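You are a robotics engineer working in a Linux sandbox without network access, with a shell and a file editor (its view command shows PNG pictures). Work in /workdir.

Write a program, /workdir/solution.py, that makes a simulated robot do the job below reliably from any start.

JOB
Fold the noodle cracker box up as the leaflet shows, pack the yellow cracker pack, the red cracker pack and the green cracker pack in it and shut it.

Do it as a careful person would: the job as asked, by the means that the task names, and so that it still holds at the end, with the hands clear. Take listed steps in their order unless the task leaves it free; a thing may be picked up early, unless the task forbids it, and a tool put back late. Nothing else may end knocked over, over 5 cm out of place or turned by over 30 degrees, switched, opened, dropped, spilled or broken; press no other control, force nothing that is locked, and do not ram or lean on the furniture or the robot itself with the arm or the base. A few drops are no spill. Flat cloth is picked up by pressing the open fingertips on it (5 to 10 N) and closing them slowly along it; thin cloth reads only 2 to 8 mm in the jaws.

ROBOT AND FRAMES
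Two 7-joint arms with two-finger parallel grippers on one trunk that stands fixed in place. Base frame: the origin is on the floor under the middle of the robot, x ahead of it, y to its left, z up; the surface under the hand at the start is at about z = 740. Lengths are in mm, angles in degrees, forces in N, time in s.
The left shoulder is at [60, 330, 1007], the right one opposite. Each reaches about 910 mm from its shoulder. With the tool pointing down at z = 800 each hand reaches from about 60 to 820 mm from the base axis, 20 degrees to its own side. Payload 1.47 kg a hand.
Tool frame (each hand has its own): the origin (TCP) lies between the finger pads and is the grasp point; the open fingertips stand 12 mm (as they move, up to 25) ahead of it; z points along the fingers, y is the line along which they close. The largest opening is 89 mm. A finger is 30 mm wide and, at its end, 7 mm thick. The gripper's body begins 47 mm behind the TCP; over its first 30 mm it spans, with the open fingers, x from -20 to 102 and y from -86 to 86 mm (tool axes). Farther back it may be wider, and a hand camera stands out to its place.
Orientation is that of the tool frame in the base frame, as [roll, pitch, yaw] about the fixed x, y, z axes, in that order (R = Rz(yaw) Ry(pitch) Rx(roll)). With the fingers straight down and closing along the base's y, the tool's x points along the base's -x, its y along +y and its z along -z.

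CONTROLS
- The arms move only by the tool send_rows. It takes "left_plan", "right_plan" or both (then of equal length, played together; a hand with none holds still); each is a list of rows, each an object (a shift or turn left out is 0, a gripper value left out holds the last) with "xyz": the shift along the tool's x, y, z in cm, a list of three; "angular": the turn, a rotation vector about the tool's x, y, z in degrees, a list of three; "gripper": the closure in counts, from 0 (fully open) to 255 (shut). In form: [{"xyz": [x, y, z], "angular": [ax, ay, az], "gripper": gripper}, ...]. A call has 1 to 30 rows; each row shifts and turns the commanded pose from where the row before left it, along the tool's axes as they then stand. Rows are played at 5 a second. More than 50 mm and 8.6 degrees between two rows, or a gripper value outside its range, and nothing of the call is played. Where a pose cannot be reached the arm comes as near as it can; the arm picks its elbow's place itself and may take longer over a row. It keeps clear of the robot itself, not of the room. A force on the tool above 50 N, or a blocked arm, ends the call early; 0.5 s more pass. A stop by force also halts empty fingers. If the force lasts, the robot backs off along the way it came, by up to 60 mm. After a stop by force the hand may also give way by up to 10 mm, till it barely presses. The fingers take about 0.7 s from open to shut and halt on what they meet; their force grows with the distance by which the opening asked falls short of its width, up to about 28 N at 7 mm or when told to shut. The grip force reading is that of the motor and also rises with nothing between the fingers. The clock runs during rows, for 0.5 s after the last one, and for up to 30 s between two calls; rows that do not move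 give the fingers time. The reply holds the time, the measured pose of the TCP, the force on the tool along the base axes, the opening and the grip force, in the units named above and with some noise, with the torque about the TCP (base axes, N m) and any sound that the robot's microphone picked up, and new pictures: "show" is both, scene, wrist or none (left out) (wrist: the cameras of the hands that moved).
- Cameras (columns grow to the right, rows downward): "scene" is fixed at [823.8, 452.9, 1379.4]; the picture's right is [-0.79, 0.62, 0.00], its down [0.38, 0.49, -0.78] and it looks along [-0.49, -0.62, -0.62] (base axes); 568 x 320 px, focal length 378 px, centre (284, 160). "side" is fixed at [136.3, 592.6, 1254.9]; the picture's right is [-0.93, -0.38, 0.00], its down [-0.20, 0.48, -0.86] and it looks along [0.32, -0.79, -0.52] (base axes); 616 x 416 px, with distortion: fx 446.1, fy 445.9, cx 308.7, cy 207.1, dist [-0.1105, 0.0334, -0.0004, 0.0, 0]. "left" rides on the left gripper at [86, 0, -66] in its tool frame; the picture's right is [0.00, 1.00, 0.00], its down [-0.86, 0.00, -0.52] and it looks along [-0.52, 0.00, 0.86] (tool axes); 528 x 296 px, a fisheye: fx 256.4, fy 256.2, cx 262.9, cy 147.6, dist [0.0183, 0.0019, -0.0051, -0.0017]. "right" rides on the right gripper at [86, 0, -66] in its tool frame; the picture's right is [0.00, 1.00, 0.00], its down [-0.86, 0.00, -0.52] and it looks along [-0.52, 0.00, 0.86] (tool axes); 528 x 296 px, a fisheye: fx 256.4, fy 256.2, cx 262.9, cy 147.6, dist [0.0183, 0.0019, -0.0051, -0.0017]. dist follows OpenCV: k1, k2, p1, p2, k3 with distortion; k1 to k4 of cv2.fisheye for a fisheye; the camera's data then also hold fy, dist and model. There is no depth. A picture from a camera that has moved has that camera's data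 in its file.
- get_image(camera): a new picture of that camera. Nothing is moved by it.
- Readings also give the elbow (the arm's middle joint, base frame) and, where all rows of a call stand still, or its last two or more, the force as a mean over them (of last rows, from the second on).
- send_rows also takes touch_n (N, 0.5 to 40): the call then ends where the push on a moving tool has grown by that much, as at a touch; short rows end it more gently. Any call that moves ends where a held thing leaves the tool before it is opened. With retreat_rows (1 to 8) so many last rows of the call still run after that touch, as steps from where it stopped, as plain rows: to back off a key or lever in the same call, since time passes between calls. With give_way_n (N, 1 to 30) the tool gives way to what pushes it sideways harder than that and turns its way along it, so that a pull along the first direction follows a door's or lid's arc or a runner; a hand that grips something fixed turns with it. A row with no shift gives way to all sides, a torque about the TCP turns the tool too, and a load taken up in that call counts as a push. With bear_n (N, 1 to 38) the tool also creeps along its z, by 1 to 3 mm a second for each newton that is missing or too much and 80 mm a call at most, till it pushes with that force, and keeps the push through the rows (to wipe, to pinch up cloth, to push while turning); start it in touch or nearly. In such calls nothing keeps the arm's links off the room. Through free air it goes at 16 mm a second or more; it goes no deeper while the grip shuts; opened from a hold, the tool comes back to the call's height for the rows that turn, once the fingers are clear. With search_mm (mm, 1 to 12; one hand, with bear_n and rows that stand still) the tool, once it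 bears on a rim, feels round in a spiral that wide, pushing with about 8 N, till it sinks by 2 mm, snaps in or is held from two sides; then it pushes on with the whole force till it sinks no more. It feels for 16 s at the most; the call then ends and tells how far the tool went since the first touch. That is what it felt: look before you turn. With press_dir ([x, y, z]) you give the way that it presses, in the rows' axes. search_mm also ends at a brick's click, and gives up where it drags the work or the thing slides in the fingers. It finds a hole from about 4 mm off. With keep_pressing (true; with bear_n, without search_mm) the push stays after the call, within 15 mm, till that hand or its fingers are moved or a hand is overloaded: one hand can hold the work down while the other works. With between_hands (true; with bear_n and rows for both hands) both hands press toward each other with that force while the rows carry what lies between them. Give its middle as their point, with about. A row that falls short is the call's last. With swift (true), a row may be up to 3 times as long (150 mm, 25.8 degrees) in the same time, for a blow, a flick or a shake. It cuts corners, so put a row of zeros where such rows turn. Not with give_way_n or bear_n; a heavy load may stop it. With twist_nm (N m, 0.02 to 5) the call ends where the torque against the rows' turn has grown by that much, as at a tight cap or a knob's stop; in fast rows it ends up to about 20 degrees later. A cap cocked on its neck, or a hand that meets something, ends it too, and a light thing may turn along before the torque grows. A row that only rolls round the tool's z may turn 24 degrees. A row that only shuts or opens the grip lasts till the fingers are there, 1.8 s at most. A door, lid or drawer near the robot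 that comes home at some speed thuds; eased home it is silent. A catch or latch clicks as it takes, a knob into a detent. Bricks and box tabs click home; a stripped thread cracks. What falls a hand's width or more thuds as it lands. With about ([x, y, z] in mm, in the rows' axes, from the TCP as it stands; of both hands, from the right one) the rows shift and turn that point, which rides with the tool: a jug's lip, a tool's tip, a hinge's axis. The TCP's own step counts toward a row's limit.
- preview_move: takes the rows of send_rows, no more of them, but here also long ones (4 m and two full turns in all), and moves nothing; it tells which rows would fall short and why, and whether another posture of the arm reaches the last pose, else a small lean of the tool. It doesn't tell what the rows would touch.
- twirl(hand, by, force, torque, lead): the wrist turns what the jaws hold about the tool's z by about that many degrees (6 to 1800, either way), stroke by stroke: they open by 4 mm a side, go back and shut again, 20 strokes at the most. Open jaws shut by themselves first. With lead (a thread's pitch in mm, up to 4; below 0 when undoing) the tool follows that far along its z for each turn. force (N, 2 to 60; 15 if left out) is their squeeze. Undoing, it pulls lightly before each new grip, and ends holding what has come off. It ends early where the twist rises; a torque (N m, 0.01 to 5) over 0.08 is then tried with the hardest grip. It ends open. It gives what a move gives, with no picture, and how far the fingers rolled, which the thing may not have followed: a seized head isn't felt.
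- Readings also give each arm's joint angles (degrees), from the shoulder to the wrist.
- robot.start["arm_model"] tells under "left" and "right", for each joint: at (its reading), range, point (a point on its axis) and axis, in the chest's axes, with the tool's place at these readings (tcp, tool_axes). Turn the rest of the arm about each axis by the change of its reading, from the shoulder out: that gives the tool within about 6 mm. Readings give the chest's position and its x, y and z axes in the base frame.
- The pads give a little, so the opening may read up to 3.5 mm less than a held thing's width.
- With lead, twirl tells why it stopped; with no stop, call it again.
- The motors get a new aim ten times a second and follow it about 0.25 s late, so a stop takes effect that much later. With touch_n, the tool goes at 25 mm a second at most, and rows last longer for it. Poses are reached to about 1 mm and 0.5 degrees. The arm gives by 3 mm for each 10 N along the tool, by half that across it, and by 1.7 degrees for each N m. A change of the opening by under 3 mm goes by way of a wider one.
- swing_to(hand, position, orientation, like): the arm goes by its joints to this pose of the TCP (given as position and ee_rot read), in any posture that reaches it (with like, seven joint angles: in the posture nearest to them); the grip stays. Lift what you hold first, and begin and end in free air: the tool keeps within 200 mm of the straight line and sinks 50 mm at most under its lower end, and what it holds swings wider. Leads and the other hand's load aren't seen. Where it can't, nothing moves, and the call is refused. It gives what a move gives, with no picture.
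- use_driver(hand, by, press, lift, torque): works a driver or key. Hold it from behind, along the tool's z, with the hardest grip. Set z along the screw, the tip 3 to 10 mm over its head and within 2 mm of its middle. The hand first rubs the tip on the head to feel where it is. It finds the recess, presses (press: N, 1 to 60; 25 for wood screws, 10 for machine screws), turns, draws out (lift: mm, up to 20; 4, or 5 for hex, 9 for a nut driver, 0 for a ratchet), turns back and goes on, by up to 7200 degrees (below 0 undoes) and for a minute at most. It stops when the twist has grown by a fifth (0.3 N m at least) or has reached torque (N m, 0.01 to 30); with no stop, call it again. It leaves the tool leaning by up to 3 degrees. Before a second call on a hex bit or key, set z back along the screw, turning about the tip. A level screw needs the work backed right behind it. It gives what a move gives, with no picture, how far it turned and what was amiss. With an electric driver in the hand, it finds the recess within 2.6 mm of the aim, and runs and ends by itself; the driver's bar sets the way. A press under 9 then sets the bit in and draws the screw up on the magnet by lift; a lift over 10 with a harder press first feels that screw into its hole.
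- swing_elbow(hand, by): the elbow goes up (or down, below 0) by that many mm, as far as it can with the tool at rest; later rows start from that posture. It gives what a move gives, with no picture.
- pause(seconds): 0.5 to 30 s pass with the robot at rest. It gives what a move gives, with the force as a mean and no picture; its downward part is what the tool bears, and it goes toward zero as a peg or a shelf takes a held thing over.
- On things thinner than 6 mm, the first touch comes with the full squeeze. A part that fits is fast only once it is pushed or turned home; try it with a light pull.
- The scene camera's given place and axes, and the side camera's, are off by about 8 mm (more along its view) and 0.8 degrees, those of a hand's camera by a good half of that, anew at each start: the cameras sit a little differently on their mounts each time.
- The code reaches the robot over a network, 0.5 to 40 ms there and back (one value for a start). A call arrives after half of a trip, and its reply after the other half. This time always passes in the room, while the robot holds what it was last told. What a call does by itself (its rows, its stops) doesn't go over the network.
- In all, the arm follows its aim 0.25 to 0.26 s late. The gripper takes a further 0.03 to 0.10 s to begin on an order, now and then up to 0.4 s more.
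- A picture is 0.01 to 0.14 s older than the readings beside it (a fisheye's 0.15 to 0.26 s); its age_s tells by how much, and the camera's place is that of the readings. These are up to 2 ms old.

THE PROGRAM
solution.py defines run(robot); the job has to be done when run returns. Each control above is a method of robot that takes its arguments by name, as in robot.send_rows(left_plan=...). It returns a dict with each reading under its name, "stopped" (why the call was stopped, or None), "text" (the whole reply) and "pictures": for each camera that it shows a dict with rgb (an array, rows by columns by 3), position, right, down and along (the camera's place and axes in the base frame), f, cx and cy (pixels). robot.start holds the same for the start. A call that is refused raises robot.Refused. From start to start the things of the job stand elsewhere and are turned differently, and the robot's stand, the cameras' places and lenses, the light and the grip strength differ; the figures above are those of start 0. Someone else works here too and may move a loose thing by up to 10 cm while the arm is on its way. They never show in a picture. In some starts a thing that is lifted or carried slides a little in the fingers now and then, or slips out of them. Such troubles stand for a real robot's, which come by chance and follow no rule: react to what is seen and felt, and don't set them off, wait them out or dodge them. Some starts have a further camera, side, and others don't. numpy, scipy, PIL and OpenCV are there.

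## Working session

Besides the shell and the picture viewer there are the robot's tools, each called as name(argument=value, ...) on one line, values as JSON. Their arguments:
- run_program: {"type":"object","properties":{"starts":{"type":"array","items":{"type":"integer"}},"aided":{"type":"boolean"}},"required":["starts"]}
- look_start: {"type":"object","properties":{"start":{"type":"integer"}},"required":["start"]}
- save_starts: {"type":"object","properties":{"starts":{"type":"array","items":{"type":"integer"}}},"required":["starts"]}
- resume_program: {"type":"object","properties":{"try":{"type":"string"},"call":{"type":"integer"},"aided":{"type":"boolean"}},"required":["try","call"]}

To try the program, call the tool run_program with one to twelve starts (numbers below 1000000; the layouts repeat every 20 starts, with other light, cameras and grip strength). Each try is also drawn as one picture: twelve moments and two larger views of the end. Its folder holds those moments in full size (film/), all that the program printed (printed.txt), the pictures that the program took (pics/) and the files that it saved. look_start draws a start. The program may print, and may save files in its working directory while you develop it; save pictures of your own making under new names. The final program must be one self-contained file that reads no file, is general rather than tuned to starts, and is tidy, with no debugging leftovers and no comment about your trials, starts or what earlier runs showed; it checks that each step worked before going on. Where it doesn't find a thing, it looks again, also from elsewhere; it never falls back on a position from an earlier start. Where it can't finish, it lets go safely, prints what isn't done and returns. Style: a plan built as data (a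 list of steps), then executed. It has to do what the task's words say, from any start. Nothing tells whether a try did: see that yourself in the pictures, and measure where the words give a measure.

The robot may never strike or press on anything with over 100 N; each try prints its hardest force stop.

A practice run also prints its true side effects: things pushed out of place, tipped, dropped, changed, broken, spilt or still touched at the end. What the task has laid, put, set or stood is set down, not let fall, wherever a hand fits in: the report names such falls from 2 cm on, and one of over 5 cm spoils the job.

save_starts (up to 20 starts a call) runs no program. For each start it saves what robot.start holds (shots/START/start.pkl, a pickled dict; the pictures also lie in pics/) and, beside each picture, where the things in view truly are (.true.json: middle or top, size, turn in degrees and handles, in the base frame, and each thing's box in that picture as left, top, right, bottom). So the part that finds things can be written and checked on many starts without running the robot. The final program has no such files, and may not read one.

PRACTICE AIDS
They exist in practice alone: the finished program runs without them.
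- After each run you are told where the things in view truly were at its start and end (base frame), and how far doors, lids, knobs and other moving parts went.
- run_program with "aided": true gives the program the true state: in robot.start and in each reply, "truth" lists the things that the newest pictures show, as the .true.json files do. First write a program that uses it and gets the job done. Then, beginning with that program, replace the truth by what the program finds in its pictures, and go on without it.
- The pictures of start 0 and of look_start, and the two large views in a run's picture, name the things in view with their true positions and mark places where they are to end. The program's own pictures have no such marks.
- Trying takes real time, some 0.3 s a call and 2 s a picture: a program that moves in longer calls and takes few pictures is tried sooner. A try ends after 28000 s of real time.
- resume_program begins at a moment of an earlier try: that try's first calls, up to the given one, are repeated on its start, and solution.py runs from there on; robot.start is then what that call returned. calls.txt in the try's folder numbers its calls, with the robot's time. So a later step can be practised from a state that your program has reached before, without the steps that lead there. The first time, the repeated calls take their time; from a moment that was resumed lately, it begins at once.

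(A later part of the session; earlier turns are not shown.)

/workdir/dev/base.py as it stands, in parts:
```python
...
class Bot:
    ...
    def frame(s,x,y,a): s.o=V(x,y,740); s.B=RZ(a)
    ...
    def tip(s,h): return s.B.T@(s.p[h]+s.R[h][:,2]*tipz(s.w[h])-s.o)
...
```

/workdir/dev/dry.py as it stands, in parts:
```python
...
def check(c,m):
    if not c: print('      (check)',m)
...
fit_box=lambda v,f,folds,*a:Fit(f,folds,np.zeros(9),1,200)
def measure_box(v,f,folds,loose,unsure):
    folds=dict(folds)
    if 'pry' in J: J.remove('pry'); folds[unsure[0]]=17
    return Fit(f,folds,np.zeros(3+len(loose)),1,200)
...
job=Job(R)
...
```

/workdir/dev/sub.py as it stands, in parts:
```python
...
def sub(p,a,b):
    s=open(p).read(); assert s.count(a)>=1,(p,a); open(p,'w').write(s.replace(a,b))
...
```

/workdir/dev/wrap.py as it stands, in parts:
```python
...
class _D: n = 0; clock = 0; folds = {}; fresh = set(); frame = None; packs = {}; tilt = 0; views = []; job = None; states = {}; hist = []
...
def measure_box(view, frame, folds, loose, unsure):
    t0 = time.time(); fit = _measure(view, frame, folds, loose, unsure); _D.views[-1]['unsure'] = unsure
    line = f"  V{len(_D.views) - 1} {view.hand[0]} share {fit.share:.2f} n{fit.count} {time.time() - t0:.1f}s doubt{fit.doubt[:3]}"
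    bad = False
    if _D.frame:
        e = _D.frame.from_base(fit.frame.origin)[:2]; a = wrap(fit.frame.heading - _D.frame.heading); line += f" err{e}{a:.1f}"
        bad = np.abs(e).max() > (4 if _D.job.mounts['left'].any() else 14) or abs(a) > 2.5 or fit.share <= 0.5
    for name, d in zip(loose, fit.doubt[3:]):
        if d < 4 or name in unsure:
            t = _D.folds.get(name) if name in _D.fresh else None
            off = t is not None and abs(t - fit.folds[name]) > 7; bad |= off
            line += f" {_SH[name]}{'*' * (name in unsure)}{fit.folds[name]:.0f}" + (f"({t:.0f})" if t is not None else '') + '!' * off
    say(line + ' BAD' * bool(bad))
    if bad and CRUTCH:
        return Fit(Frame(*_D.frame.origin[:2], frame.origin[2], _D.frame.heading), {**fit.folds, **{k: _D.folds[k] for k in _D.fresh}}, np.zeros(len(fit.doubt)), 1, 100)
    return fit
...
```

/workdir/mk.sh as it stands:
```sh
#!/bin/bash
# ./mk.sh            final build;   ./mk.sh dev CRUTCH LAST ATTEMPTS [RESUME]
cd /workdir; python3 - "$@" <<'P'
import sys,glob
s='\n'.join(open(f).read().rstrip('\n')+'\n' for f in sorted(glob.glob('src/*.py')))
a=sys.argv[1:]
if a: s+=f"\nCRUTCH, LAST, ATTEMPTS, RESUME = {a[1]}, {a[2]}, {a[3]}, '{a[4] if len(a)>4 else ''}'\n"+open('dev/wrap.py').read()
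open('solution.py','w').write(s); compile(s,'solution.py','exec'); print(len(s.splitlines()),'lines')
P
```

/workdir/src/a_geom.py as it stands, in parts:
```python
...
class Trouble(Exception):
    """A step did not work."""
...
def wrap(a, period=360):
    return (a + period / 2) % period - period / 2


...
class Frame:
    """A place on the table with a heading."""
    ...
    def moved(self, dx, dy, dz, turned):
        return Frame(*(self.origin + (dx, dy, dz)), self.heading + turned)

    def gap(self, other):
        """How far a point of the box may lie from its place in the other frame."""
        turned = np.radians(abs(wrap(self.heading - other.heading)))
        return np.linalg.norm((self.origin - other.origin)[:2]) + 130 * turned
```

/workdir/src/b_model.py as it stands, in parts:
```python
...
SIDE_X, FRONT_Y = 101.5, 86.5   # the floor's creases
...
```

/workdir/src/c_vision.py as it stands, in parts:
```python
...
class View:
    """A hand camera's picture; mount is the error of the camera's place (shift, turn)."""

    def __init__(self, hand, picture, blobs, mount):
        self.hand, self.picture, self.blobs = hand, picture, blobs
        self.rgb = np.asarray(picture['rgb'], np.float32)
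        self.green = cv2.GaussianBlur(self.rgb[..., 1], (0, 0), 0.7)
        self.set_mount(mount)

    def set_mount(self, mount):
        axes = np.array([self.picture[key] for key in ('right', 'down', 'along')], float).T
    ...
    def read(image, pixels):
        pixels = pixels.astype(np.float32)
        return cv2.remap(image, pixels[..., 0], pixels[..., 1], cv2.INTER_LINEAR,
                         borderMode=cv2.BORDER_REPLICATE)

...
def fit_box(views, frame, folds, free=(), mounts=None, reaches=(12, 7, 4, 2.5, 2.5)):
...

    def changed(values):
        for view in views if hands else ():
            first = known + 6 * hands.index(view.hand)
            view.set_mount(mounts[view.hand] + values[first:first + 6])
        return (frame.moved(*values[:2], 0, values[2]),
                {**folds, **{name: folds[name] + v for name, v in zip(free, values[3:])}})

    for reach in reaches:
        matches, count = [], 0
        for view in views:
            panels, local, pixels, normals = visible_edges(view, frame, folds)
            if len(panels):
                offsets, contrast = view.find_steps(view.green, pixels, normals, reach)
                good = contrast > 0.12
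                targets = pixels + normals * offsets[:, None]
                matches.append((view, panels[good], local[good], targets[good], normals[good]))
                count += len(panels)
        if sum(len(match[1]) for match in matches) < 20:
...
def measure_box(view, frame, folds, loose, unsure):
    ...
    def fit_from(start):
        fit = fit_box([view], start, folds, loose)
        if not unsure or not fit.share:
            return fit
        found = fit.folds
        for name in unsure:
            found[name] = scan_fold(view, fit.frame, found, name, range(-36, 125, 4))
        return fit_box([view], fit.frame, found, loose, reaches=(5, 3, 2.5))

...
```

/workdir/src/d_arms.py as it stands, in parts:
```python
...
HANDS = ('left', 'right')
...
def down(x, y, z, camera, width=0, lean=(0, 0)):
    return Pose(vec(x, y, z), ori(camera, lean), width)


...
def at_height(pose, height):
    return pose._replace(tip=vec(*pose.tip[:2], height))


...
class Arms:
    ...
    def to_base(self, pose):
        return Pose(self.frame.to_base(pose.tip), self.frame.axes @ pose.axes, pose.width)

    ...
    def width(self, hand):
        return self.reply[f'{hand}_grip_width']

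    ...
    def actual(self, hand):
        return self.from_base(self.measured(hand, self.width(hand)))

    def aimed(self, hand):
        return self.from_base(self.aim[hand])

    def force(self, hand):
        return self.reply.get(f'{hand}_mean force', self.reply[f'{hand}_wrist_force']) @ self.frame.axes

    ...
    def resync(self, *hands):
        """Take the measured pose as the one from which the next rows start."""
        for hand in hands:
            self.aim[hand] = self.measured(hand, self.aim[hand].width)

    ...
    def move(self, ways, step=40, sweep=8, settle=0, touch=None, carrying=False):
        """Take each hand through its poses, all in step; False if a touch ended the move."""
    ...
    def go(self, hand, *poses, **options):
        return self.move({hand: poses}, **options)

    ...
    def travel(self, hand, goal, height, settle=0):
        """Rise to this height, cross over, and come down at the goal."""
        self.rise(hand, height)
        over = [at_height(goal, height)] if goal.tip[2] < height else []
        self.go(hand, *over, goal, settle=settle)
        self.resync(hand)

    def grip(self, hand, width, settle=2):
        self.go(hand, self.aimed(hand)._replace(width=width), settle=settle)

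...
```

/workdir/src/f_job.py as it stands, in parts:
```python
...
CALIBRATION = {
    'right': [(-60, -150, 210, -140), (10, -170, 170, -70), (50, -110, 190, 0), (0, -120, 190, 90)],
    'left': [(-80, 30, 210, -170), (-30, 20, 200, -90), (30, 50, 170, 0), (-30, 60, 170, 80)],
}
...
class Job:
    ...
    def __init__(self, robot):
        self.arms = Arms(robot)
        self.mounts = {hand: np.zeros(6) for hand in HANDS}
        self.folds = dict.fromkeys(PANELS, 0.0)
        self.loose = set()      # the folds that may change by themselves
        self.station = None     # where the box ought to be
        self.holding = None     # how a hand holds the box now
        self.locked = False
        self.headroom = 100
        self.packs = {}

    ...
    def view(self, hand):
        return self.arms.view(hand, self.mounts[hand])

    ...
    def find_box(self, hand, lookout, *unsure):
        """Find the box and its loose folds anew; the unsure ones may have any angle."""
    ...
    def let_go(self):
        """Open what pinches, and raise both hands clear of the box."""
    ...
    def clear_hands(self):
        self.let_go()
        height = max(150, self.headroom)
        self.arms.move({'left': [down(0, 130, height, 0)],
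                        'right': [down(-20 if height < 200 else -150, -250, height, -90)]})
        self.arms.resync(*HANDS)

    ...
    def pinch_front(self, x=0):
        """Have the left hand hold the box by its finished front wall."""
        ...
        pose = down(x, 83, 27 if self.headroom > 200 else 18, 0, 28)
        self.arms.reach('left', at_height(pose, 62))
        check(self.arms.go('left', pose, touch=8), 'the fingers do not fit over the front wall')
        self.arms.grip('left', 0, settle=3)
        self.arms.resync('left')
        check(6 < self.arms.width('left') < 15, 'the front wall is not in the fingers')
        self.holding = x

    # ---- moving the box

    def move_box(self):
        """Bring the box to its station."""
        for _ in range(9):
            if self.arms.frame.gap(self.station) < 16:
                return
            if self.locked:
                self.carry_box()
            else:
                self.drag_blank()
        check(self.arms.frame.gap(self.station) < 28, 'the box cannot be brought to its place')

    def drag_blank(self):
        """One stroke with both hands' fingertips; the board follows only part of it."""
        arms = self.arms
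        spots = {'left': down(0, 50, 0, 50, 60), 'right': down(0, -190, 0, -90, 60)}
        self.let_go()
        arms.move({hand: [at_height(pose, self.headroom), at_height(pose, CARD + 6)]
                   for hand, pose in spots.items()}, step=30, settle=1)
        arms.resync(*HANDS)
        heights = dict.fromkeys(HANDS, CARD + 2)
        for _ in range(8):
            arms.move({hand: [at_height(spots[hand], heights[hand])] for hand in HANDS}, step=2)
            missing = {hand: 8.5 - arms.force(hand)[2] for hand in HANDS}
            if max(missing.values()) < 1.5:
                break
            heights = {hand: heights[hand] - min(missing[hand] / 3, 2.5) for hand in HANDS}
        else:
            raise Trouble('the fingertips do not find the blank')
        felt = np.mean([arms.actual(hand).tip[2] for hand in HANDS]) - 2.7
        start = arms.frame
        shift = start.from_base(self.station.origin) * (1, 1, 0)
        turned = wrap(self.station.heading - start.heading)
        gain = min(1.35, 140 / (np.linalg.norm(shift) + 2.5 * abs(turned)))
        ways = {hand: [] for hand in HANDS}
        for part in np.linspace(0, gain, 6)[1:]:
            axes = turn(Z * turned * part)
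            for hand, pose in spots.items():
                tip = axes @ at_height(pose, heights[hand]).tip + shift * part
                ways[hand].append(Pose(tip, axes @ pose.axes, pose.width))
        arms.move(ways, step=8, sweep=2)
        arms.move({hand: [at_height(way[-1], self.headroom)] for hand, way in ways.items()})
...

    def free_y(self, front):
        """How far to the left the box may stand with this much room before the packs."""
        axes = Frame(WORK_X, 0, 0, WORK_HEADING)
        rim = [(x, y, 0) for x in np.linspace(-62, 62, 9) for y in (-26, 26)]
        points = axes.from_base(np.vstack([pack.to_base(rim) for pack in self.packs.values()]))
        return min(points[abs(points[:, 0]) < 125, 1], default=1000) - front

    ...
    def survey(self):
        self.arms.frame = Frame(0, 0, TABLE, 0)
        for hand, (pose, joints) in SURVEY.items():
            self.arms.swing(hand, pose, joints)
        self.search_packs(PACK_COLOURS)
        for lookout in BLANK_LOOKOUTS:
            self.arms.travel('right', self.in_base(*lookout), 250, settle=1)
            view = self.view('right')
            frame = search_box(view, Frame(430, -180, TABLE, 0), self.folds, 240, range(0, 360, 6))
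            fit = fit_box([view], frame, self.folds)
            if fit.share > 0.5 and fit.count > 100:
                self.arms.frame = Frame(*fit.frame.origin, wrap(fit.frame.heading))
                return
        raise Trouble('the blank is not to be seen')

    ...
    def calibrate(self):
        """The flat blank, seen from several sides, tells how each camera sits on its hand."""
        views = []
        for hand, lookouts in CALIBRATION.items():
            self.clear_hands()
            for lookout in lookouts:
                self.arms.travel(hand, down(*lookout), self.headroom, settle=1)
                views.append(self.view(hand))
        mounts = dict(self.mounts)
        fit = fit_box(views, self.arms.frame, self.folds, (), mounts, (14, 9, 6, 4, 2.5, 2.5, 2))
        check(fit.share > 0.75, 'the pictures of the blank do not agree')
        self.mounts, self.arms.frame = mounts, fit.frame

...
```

```bash
cd /workdir; grep -E '^##|^!!|^  V|STOP|REACH' runs/046_start18/log.txt | cut -c1-200 | head -50; sed -n 1,60p runs/046_start18/log.txt | cut -c1-190
```

```text
## 0 find the blank and the packs call 0 t 0 frame [  0.   0. 740.] 0.0 box[ 442. -292.]-32 
  V0 find yellow at[340.8  27.2   0. ] err[-5.4 -3.9  0. ]0.2 tilt0
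  V0 find red at[384.1 217.4   0. ] err[-2.1 -2.4  0. ]0.4 tilt0
  V0 find green at[567.3  -7.7   0. ] err[6.8 0.8 0. ]-0.1 tilt0
## 1 slide the blank to where both hands reach it call 8 t 14 frame [ 446.8 -289.5  740. ] -31.9 box[-2.8 -4.7]-0 
 18   36 drag_blank:1016  L[-88.3  51.6  17.6] F[1.8 0.4 3.7] w60 R[  31.6 -156.4   19.5] F[-0.4  2.5 -0.7] w60 box[-10.8   4.4]6 LID=-1 STOP row 2 (right hand): the held thing left the tool; the comm
  V2 r share 0.92 n151 0.2s doubt[0.4 0.5 0.1] err[-4.3  4.5]0.3
  V3 r share 0.91 n152 0.2s doubt[0.4 0.5 0.1] err[-3.5  3.8]0.3
 41   68 drag_blank:1016  L[-90.9  45.9  21.6] F[ 0.6 -3.4  3. ] w60 R[  29.  -159.2   27.2] F[-0.2 -4.2 -1.3] w60 box[-7.1  5.1]7  STOP row 3 (left hand): the held thing left the tool; the comman
  V4 r share 0.90 n150 0.2s doubt[0.4 0.5 0.1] err[-3.4  4.7]-0.1
  V5 r share 0.93 n150 0.2s doubt[0.4 0.5 0.1] err[-3.7  4.4]-0.4
 64   96 drag_blank:1016  L[-70.9  42.5  26.1] F[-0.3 -3.2  4. ] w60 R[  11.8 -179.7   23.8] F[-0.6 -1.5 -1.2] w60 box[ 1.6 -3.7]1  STOP row 3 (left hand): the held thing left the tool; the comman
  V6 r share 0.92 n153 0.2s doubt[0.4 0.5 0.1] err[-3.9  4.7]-0.2
 76  109 drag_blank:1015  L[-3.4 49.6  3.3] F[ 0.3 -0.8  1.1] w60 R[   1.4 -191.1    2.8] F[-0.   0.8  1.9] w60 box[ 3.  -4.8]0  STOP row 3 (left hand): the held thing left the tool; the comman
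 78  112 drag_blank:1016  L[-64.2  44.   25.7] F[ 0.5 -1.6  2.8] w60 R[  10.8 -180.5   26.3] F[ 1.4  0.6 -0.3] w60 box[ 1.8 -3.9]1  STOP row 3 (left hand): the held thing left the tool; the comman
  V7 r share 0.84 n148 0.2s doubt[0.4 0.5 0.2] err[-4.6  4.5]0.2
 91  128 drag_blank:1016  L[-59.5  42.8  27.1] F[-0.6 -3.7  5.6] w60 R[   6.6 -183.9   25.3] F[-0.8 -0.5 -1.5] w60 box[ 3.6 -4.7]1  STOP row 3 (right hand): the held thing left the tool; the comma
  V8 r share 0.93 n148 0.2s doubt[0.4 0.5 0.1] err[-3.6  4.6]-0.2
  V9 r share 0.89 n148 0.1s doubt[0.4 0.5 0.1] err[-3.1  4.5]0.5
116  155 drag_blank:1015  L[-9.6 50.2  3.3] F[-1.5 -0.7  2.3] w60 R[   3.1 -189.9    2.8] F[-1.9  0.5  4.2] w60 box[ 4.  -4.4]-0  STOP row 5 (left hand): the held thing left the tool; the comman
118  158 drag_blank:1016  L[-54.8  44.6  23.3] F[-0.7 -5.4  5.2] w60 R[   3.5 -185.8   25. ] F[-1.1 -1.9 -1. ] w59 box[ 2.8 -2.5]1  STOP row 3 (left hand): the held thing left the tool; the comman
  V10 r share 0.87 n147 0.2s doubt[0.4 0.5 0.1] err[-3.3  4. ]-0.3
!! Could not slide the blank to where both hands reach it: the box cannot be brought to its place.
  V11 l share 0.33 n220 0.2s doubt[0.4 0.5 0.1] err[2.2 2.7]-1.3 BAD
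134  176 drag_blank:1015  L[-5.8 49.7  3.1] F[-0.6  0.   2.8] w60 R[   0.5 -190.2    2.8] F[-0.4  0.5  2. ] w60 box[0. 0.]0  STOP row 4 (right hand): the held thing left the tool; the comma
  V12 r share 0.93 n144 0.1s doubt[0.4 0.5 0.1] err[-2.7  4.6]0.2
147  193 drag_blank:1016  L[-44.6  42.1  26.8] F[ 0.1 -0.7  2.9] w60 R[   6.9 -186.2   26.5] F[ 1.4  2.2 -0.9] w60 box[ 0.7 -5.8]1  STOP row 3 (right hand): the held thing left the tool; the comma
  V13 r share 0.93 n145 0.1s doubt[0.4 0.5 0.1] err[-3.1  4.6]-0.1
160  208 drag_blank:1016  L[-40.6  43.3  19.1] F[-0.5 -1.1  3.7] w60 R[   8.3 -189.    22.5] F[-1.  -3.3 -0.2] w60 box[ 1.1 -3.7]1  STOP row 2 (right hand): the held thing left the tool; the comma
  V14 r share 0.92 n146 0.1s doubt[0.4 0.5 0.1] err[-2.4  4.1]-0.5
173  223 drag_blank:1016  L[-36.9  43.   14.8] F[ 0.6 -1.8  4.2] w60 R[   3.  -191.4   15.8] F[-2.  -1.9 -0.5] w60 box[ 1.4 -4.1]1  STOP row 2 (right hand): the held thing left the tool; the comma
  V15 r share 0.92 n144 0.1s doubt[0.4 0.5 0.1] err[-2.1  3.9]-0.1
  V16 r share 0.90 n144 0.1s doubt[0.4 0.5 0.1] err[-1.6  4.4]0.5
  V17 r share 0.92 n146 0.1s doubt[0.4 0.5 0.1] err[-2.5  3.9]-0.1
208  264 drag_blank:1016  L[-31.9  45.4  22.3] F[-0.5 -2.6  2.4] w60 R[   5.3 -189.    21.9] F[-0.2 -0.4 -0.2] w60 box[ 2.5 -3.9]0  STOP row 2 (right hand): the held thing left the tool; the comma
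  V18 r share 0.90 n144 0.1s doubt[0.4 0.5 0.2] err[-2.6  4.5]0.1
220  277 drag_blank:1015  L[-2.5 49.8  2.9] F[-0.9 -0.   0.7] w60 R[   2.5 -190.6    3. ] F[-0.4 -1.2  1.8] w60 box[ 2.7 -5.5]-0  STOP row 3 (left hand): the held thing left the tool; the comman
222  279 drag_blank:1016  L[-30.1  46.1  16.9] F[-0.9 -2.3  4. ] w60 R[   3.3 -190.8   18.4] F[-0.7 -1.7  0.2] w60 box[ 1.6 -4.5]-0  STOP row 2 (right hand): the held thing left the tool; the comma
  V19 r share 0.90 n143 0.1s doubt[0.4 0.5 0.1] err[-2.8  4.5]0.3
234  292 drag_blank:1016  L[-29.8  48.5  12.3] F[-1.3 -0.5  1.4] w60 R[   5.5 -188.6   15. ] F[-0.3  0.8 -0.3] w60 box[ 2.8 -4.5]1 LID=-1 STOP row 2 (right hand): the held thing left the tool; the com
  V20 r share 0.93 n141 0.1s doubt[0.4 0.5 0.2] err[-3.   4.8]-0.3
  V21 r share 0.90 n140 0.1s doubt[0.5 0.5 0.2] err[-2.7  4.9]0.2
257  318 drag_blank:1015  L[-6.6 49.9  3.1] F[-0.3 -0.7  1.7] w61 R[   2.5 -189.4    2.7] F[-0.2  0.5  1.9] w60 box[ 2.7 -4.9]-0  STOP row 4 (left hand): the held thing left the tool; the comman
259  320 drag_blank:1016  L[-25.7  46.8  17.7] F[-1.1 -1.8  2.7] w60 R[   2.3 -192.1   18.6] F[-0.9 -1.9 -0.7] w60 box[ 2.7 -4.9]-0  STOP row 2 (right hand): the held thing left the tool; the comma
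  V22 r share 0.90 n141 0.1s doubt[0.5 0.5 0.2] err[-3.2  4.9]0.4
271  335 drag_blank:1016  L[-23.7  45.9  14.6] F[ 0.1 -1.8  3.5] w60 R[   3.3 -192.1   17.4] F[-1.9 -3.1 -0.4] w60 box[ 3.2 -3.9]1  STOP row 2 (right hand): the held thing left the tool; the comma
  V23 r share 0.80 n141 0.1s doubt[0.5 0.5 0.2] err[-2.6  4.4]-0.5
284  349 drag_blank:1016  L[-26.8  45.   15.9] F[-0.3 -1.3  3. ] w60 R[   2.4 -190.    16.5] F[-0.3 -1.2 -0.2] w60 box[ 1.6 -4.3]0  STOP row 2 (right hand): the held thing left the tool; the comma
  V24 r share 0.87 n141 0.1s doubt[0.5 0.5 0.2] err[-2.6  4.5]-0.2
297  364 drag_blank:1015  L[-14.7  49.2   3.3] F[-1.1 -0.8  0.8] w60 R[   2.7 -187.9    2.9] F[-0.1  0.   1.2] w60 box[ 2.6 -4.5]0  STOP row 5 (right hand): the held thing left the tool; the comma
## 0 find the blank and the packs call 0 t 0 frame [  0.   0. 740.] 0.0 box[ 442. -292.]-32 
  1    1 swing:669        L[390.2  31.  330.7] F[-0.2 -0.3  1. ] w0 box[ 442. -292.]-32 
  2    4 swing:672        L[300.  209.8 309.8] F[0.2 0.6 0.5] w0 box[ 442. -292.]-32 
  3    5 swing:669        R[ 466.5 -398.2  259.4] F[ 0.4  0.3 -0.3] w0 box[ 442. -292.]-32 
  4   11 swing:672        R[ 290.  -199.7  310.4] F[-0.2  0.3  0.3] w0 box[ 442. -292.]-32 
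  5   13 search_pack:905  L[299.9 209.9 309.9] F[ 0.7  0.8 -0.5] w0 box[ 442. -292.]-32 
  V0 find yellow at[340.8  27.2   0. ] err[-5.4 -3.9  0. ]0.2 tilt0
  V0 find red at[384.1 217.4   0. ] err[-2.1 -2.4  0. ]0.4 tilt0
  V0 find green at[567.3  -7.7   0. ] err[6.8 0.8 0. ]-0.1 tilt0
  7   14 survey:1048      R[ 289.7 -200.9  309.4] F[-0.4 -0.5  0.4] w0 box[ 442. -292.]-32 
## 1 slide the blank to where both hands reach it call 8 t 14 frame [ 446.8 -289.5  740. ] -31.9 box[-2.8 -4.7]-0 
  9   22 drag_blank:992   L[-80.8 114.7 146. ] F[ 0.2  0.5 -0.1] w47 R[ -38.3 -150.8  144.5] F[0.3 0.3 0.2] w47 box[-2.8 -4.7]-0 
 10   25 drag_blank:992   L[ 1.  51.5 10.4] F[ 0.1  0.6 -0.1] w60 R[  -0.1 -188.3    9.1] F[0.1 0.3 0.3] w60 box[-2.8 -4.7]-0 
 11   26 drag_blank:997   L[ 0.7 50.   4.3] F[ 0.1  0.6 -0.2] w60 R[  -0.9 -190.5    4.5] F[ 0.4  0.  -0.1] w60 box[-2.8 -4.7]-0 
 12   27 drag_blank:997   L[ 1.2 49.5  3.3] F[ 0.9 -0.1  0.5] w60 R[  -0.6 -191.6    3.4] F[ 0.9 -0.  -0.6] w60 box[-2.8 -4.7]-0 
 13   28 drag_blank:997   L[ 1.3 49.4  3.3] F[-0.7  0.3  4.2] w60 R[   0.4 -191.5    2.8] F[-3.7 -0.8  7.8] w61 box[-2.8 -4.7]-0 
 14   29 drag_blank:997   L[ 1.3 49.4  3.3] F[-0.8 -0.1  5.4] w61 R[   0.6 -191.4    2.7] F[-2.5 -2.6  8.9] w61 box[-2.8 -4.7]-0 
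 15   30 drag_blank:997   L[ 1.3 49.4  3.2] F[-0.7 -0.9  5.7] w61 R[   0.6 -191.4    2.8] F[-3.5 -2.4  7.5] w61 box[-2.8 -4.7]-0 
 16   30 drag_blank:997   L[ 1.4 49.4  3.2] F[-2.8 -1.   8.5] w61 R[   0.6 -191.4    2.8] F[-3.4 -3.3  7.9] w61 box[-2.8 -4.7]-0 
 17   35 drag_blank:1015  L[-85.   50.8   2.9] F[3.  0.5 4.6] w61 R[  31.4 -159.4    2.5] F[-1.9 -3.6  8.6] w61 box[-10.   5.]6 
 18   36 drag_blank:1016  L[-88.3  51.6  17.6] F[1.8 0.4 3.7] w60 R[  31.6 -156.4   19.5] F[-0.4  2.5 -0.7] w60 box[-10.8   4.4]6 LID=-1 STOP row 2 (right hand): the held thing left the tool
 19   37 drag_blank:1016  L[-90.1  50.8  95.5] F[0.6 0.9 0.6] w60 R[  32.1 -159.9  100.1] F[ 0.6 -0.1 -0.4] w60 box[-10.8   4.4]6 LID=-1
 20   38 drag_blank:1019  L[ -0.6 127.  148.1] F[-0.8  1.  -0.4] w60 box[ 31.5 -13.1]-15 LID=-1
 21   40 find_box:884     R[  -0.2 -160.   188. ] F[-0.8 -0.2  0. ] w60 box[ 31.5 -13.1]-15 LID=-1
  V2 r share 0.92 n151 0.2s doubt[0.4 0.5 0.1] err[-4.3  4.5]0.3
 23   42 drag_blank:992   L[-0.5 52.5  9.3] F[-0.3  0.1  0. ] w60 R[   1.5 -189.6    8.4] F[ 0.2 -0.   0.3] w60 box[ 4.3 -4.5]-0 LID=-1
 24   44 drag_blank:997   L[-0.5 49.3  5.6] F[-0.4 -0.5  0.2] w60 R[  -1.6 -189.7    5.6] F[0.6 0.2 0.2] w60 box[ 4.3 -4.5]-0 LID=-1
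 25   44 drag_blank:997   L[-0.1 48.6  3.2] F[ 0.5 -0.2  1.1] w60 R[  -1.6 -189.5    2.9] F[0.3 0.7 0.5] w60 box[ 4.3 -4.5]-0 
 26   46 drag_blank:997   L[ 0.1 48.6  3.2] F[-1.1 -0.7  2.7] w60 R[  -1.  -189.7    2.6] F[-3.1  0.9  8.1] w61 box[ 4.3 -4.5]-0 
 27   46 drag_blank:997   L[ 0.1 48.5  3.1] F[-1.7 -0.2  5.7] w60 R[  -1.  -189.7    2.6] F[-3.2  0.1  7.8] w61 box[ 4.3 -4.5]-0 
 28   47 drag_blank:997   L[ 0.3 48.4  3.1] F[-1.6 -0.6  7.4] w61 R[  -1.  -189.7    2.6] F[-2.7  0.9  7.8] w61 box[ 4.3 -4.5]-0 
 29   52 drag_blank:1015  L[-83.8  51.6   2.2] F[2.7 1.2 6.8] w61 R[  34.1 -156.1    2.5] F[-3.  -3.5  7.6] w61 box[-3.6  5. ]6 
 30   53 drag_blank:1016  L[-87.   50.4 101.8] F[0.1 0.  0.3] w60 R[  34.  -154.8  101. ] F[ 0.6 -0.5  0.1] w60 box[-4.5  4.5]6 
 31   54 drag_blank:1019  L[ -2.1 129.9 147.5] F[-0.1 -0.4  0.3] w60 box[ 36.3 -15.2]-16 
 32   55 find_box:884     R[  -2.1 -159.7  190.2] F[-0.5 -0.2 -0.8] w60 box[ 36.3 -15.2]-16 
  V3 r share 0.91 n152 0.2s doubt[0.4 0.5 0.1] err[-3.5  3.8]0.3
 34   58 drag_blank:992   L[ 0.6 51.7 11.4] F[-0.3  0.2  0. ] w60 R[   2.4 -190.7    7.9] F[ 0.5  0.5 -0.5] w60 box[ 3.5 -3.9]-0 
 35   59 drag_blank:997   L[-0.2 49.5  4.8] F[-0.5 -0.5  0.5] w60 R[  -0.5 -188.8    5.2] F[ 0.4 -0.4  0.5] w60 box[ 3.5 -3.9]-0 
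 36   60 drag_blank:997   L[ 0.6 49.5  2.8] F[ 0.1 -0.4 -0.1] w60 R[  -0.8 -189.4    3.4] F[-0.1 -0.5 -0.4] w60 box[ 3.5 -3.9]-0 
 37   61 drag_blank:997   L[ 0.8 49.4  2.7] F[0.3 0.7 3.3] w60 R[   0.1 -189.5    2.4] F[-2.7 -0.7  7.4] w60 box[ 3.5 -3.9]-0 
 38   62 drag_blank:997   L[ 1.  49.2  2.7] F[-1.8  1.1  5.9] w60 R[   0.3 -189.5    2.3] F[-2.9 -0.2 10.6] w61 box[ 3.5 -3.9]-0 
 39   63 drag_blank:997   L[ 1.3 48.9  2.7] F[-0.9  1.4  7.9] w61 R[   0.1 -189.5    2.4] F[-1.8  0.1  8.1] w60 box[ 3.5 -3.9]-0 
 40   67 drag_blank:1015  L[-86.6  48.8   2.4] F[2.6 1.9 8.3] w61 R[  28.5 -159.     2.7] F[-3.1 -4.2  9.1] w62 box[-6.2  5.4]7 
 41   68 drag_blank:1016  L[-90.9  45.9  21.6] F[ 0.6 -3.4  3. ] w60 R[  29.  -159.2   27.2] F[-0.2 -4.2 -1.3] w60 box[-7.1  5.1]7  STOP row 3 (left hand): the held thing left the tool; the 
 42   69 drag_blank:1016  L[-91.   50.5  98. ] F[-0.8  0.5  0.1] w60 R[  28.7 -154.5   99.8] F[ 1.  -0.2 -0.2] w60 box[-7.1  5.1]7 
 43   70 drag_blank:1019  L[  0.6 130.6 152. ] F[-0.4  0.3 -0.3] w60 box[ 36.1 -13.1]-14 
 44   71 find_box:884     R[   0.8 -158.8  189.6] F[-0.6 -0.1  0.6] w60 box[ 36.1 -13.1]-14 
  V4 r share 0.90 n150 0.2s doubt[0.4 0.5 0.1] err[-3.4  4.7]-0.1
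 46   74 drag_blank:992   L[ 1.1 49.1  7.8] F[ 0.5 -0.2 -0.1] w60 R[  -0.7 -190.3    8.7] F[ 0.3 -0.2  0.1] w60 box[ 3.4 -4.6]0 
 47   75 drag_blank:997   L[-0.3 51.8  5.2] F[-0.4  0.   1. ] w60 R[   0.  -190.6    4.7] F[-0.1 -0.2 -1.1] w60 box[ 3.4 -4.6]0 
 48   76 drag_blank:997   L[-0.2 50.9  3.5] F[-1.  -0.3 -0.6] w60 R[  -0.8 -190.     2.8] F[-2.2 -0.6  2.9] w60 box[ 3.4 -4.6]0 
 49   76 drag_blank:997   L[ 0.  51.2  3.1] F[-0.1 -0.8  2.7] w60 R[  -0.4 -190.1    2.5] F[-3.4  0.2  8.3] w61 box[ 3.4 -4.6]0 
 50   77 drag_blank:997   L[ 0.1 51.4  3.1] F[ 0.1 -0.1  4.2] w61 R[  -0.4 -190.2    2.5] F[-3.3  0.1  8.6] w61 box[ 3.4 -4.6]0 
 51   78 drag_blank:997   L[ 0.2 51.4  3. ] F[-1.1  1.7  7.2] w61 R[  -0.4 -190.2    2.6] F[-2.4 -0.3  8.1] w61 box[ 3.4 -4.6]0 
 52   82 drag_blank:1015  L[-74.8  48.9   2.7] F[3.7 1.7 6.3] w61 R[  20.5 -173.1    2.7] F[-2.5 -3.3  6.8] w61 box[-1.6 -0.7]4 
 53   83 drag_blank:1016  L[-78.8  47.6 100.6] F[0.8 0.3 0. ] w60 R[  19.5 -170.5  101.2] F[-0.6 -0.4 -0.3] w59 box[-1.6 -0.7]4 
 54   84 drag_blank:1019  L[ -1.1 131.8 149.9] F[ 0.1 -0.2 -0.5] w60 box[ 36.9 -13. ]-13 
 55   86 find_box:884     R[  -0.2 -160.6  188.1] F[0.9 0.3 0. ] w59 box[ 36.9 -13. ]-13 
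  V5 r share 0.93 n150 0.2s doubt[0.4 0.5 0.1] err[-3.7  4.4]-0.4
 57   88 drag_blank:992   L[ 2.3 49.1  9.4] F[0.2 0.6 0. ] w60 R[   0.8 -191.4    9. ] F[-0.2  0.7  0.4] w59 box[ 3.8 -4.4]0 
```

```bash
cd /workdir; cat dev/sub.py; python3 - <<'P'
exec(open('/workdir/dev/sub.py').read())
s=open(J).read()
a=s.index("    def move_box(self):"); b=s.index("    def free_y(self")
s=s[:a]+'''    def move_box(self):
        """Bring the box to its station."""
        for _ in range(3):
            if self.arms.frame.gap(self.station) < 12:
                return
            if self.locked:
                self.pinch_front()
                self.carry_box()
            elif self.folds['near side'] > 60:
                self.pinch_side()
                self.carry_box()
            else:
                self.slide_blank()
        check(self.arms.frame.gap(self.station) < 25, 'the box cannot be brought to its place')

    def slide_blank(self):
        """Catch the flat blank by two notches in its outline, and slide it along the table."""
        arms, heights = self.arms, dict.fromkeys(HANDS, 3.0)

        def notches(gap, lift=0):
            return {'left': [down(-113 - gap, 149.7 + gap, heights['left'] + lift, 0)],
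                    'right': [down(127 + 2 * gap, -154.2 - gap, heights['right'] + lift, 126.6)]}

        self.let_go()
        arms.move(notches(10, self.headroom))
        arms.move(notches(10, 5), step=25, settle=1)
        arms.resync(*HANDS)
        for _ in range(8):
            arms.move(notches(10), step=2)
            missing = {hand: 4 - arms.force(hand)[2] for hand in HANDS}
            if max(missing.values()) < 1.5:
                break
            heights = {hand: heights[hand] - missing[hand] / 2.2 for hand in HANDS}
        else:
            raise Trouble('the fingertips do not find the table')
        felt = [arms.actual(hand).tip[2] for hand in HANDS]
        check(np.ptp(felt) < 1.8, 'a finger stands on the blank')
        arms.move(notches(-1.5), step=4)
        start = arms.frame
        shift, turned = self.station.origin - start.origin, wrap(self.station.heading - start.heading)
        ways = {hand: [] for hand in HANDS}
        for part in np.linspace(0, 1, 7)[1:]:
            arms.frame = start.moved(*shift[:2] * part, 0, turned * part)
            for hand, (pose,) in notches(-1.5).items():
                ways[hand].append(arms.to_base(pose))
        arms.move({hand: map(arms.from_base, way) for hand, way in ways.items()}, step=10, sweep=2.5)
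        arms.move(notches(4, 2), step=4)
        arms.move(notches(4, self.headroom))
        arms.resync(*HANDS)
        arms.frame = arms.frame.moved(0, 0, np.mean(felt) + 0.1, 0)
        arms.travel('left', down(0, 130, 150, 0), self.headroom)
        self.find_box('right', down(0, -120, 190, 90))

    def carry_box(self):
        """Take the box to its station with the left hand, which pinches a wall."""
        pose, self.arms.frame = self.arms.aimed('left'), Frame(
            *self.station.origin[:2], self.arms.frame.origin[2], self.station.heading)
        self.arms.go('left', pose, step=15, sweep=3)
        self.let_go()
        self.find_box('left', down(30, 110, 135, 0, 30))

'''+s[b:]
s=s.replace('''    # ---- moving the box
''','''    def pinch_side(self):
        """Have the left hand hold the box by its near side, which stands."""
        self.clear_hands()
        pose = down(-SIDE_X, 20, 22, 90, 44)
        self.arms.travel('left', at_height(pose, 62), self.headroom)
        check(self.arms.go('left', pose, touch=8), 'the fingers do not fit over the side')
        self.arms.grip('left', 0, settle=3)
        check(self.arms.width('left') > 1.5, 'the side is not in the fingers')

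    # ---- moving the box
''')
open(J,'w').write(s)
sub(J,"""    'right': [(-60, -150, 210, -140), (10, -170, 170, -70), (50, -110, 190, 0), (0, -120, 190, 90)],""","""    'right': [(0, -120, 190, 90), (50, -110, 190, 0), (10, -170, 170, -70), (-60, -150, 210, -140)],""")
sub(J,"""        for hand, lookouts in CALIBRATION.items():
            self.clear_hands()
            for lookout in lookouts:
                self.arms.travel(hand, down(*lookout), self.headroom, settle=1)
                views.append(self.view(hand))
        mounts = dict(self.mounts)
""","""        self.arms.travel('left', down(0, 130, 150, 0), self.headroom)
        for hand, lookouts in CALIBRATION.items():
            for lookout in lookouts:
                self.arms.travel(hand, down(*lookout), self.headroom, settle=1)
                views.append(self.view(hand))
            self.clear_hands()
        mounts = {hand: np.zeros(6) for hand in HANDS}
""")
sub(J,"self.mounts = {hand: np.zeros(6) for hand in HANDS}","self.mounts = dict.fromkeys(HANDS)")
sub(J,"""            fit = fit_box([view], frame, self.folds)
""","""            fit = measure_box(view, frame, self.folds, (), ())
""")
sub(C,'''    """A hand camera's picture; mount is the error of the camera's place (shift, turn)."""''','''    """A hand camera's picture; mount is the error of the camera's place (shift, turn), if known."""''')
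sub(C,"""        self.set_mount(mount)

    def set_mount""","""        self.calibrated = mount is not None
        self.set_mount(mount if self.calibrated else np.zeros(6))

    def set_mount""")
sub(C,"""    for reach in reaches:
        matches, count = [], 0
""","""    changed(np.zeros(len(spread)))
    for reach in reaches:
        matches, count = [], 0
""")
sub(C,"""        fit = fit_box([view], start, folds, loose)
""","""        fit = fit_box([view], start, folds, loose, None if view.calibrated else {view.hand: np.zeros(6)})
""")
sub(W,"_D.job.mounts['left'].any()","view.calibrated")
sub(W,"fit.frame.origin)[:2]; a = wrap(fit.frame.heading - _D.frame.heading)","fit.frame.origin)[:2]; a = wrap(fit.frame.heading - _D.frame.heading)")
P
./mk.sh; python3 dev/dry.py 18 2>&1 | tail -30; ./mk.sh dev 1 2 1
```

```text
H='/workdir/src/e_hinge.py'; J='/workdir/src/f_job.py'; A='/workdir/src/d_arms.py'; C='/workdir/src/c_vision.py'; P='/workdir/src/g_plan.py'; M='/workdir/src/b_model.py'; W='/workdir/dev/wrap.py'
def sub(p,a,b):
    s=open(p).read(); assert s.count(a)>=1,(p,a); open(p,'w').write(s.replace(a,b))
def body(p,name,new):
    import re
    s=open(p).read(); m=re.search(r'^( *)def '+name+r'\(.*?(?=^\1(?:def |# ----|@)|^(?:def|class|# ---)|\Z)',s,re.S|re.M); assert m,name
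    old=m.group(0); tail=old[len(old.rstrip('\n')):]
    open(p,'w').write(s.replace(old,new.strip('\n')+tail if new else ''))
1473 lines
   IK fold up the near side right [ 260. -213.  789.] err 0.0 [ 31. -29.   0. 179.  -3.  27. 118.]
   43s fold up the near side {'right': (144, 326)}
      (check) the inner wall is not in the fingers
   IK fold the inner wall over the right [ 286. -196.  867.] err 0.0 [ 41. -48.   0. 177. -27.  41. -35.]
   44s fold the inner wall over the ears and lock its tabs {'right': (154, 290)}
      (check) the front wall is not in the fingers
      (check) the front wall is not in the fingers
   24s turn in the near back ear {'right': (158, 306)}
   close crease the far wing 134
   IK crease the near wing right [ 300. -347.  789.] err 0.0 [ -4. -26.   0. 177.   1.  26.  80.]
   close crease the near wing 131
   39s crease the near wing {'right': (151, 376)}
   close crease the flap 133
      (check) the front wall is not in the fingers
      (check) the wing is not in the fingers
      (check) the packs are not far enough apart
      (check) the front wall is not in the fingers
      (check) the wings are not between the hands
   47s shut the lid with its wings and flap inside {'left': (364, 637)}
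18 time 652 calls 413 pics 70
1589 lines
```

```bash
cd /workdir; ./mk.sh dev 1 99 2
```

```text
1589 lines
```

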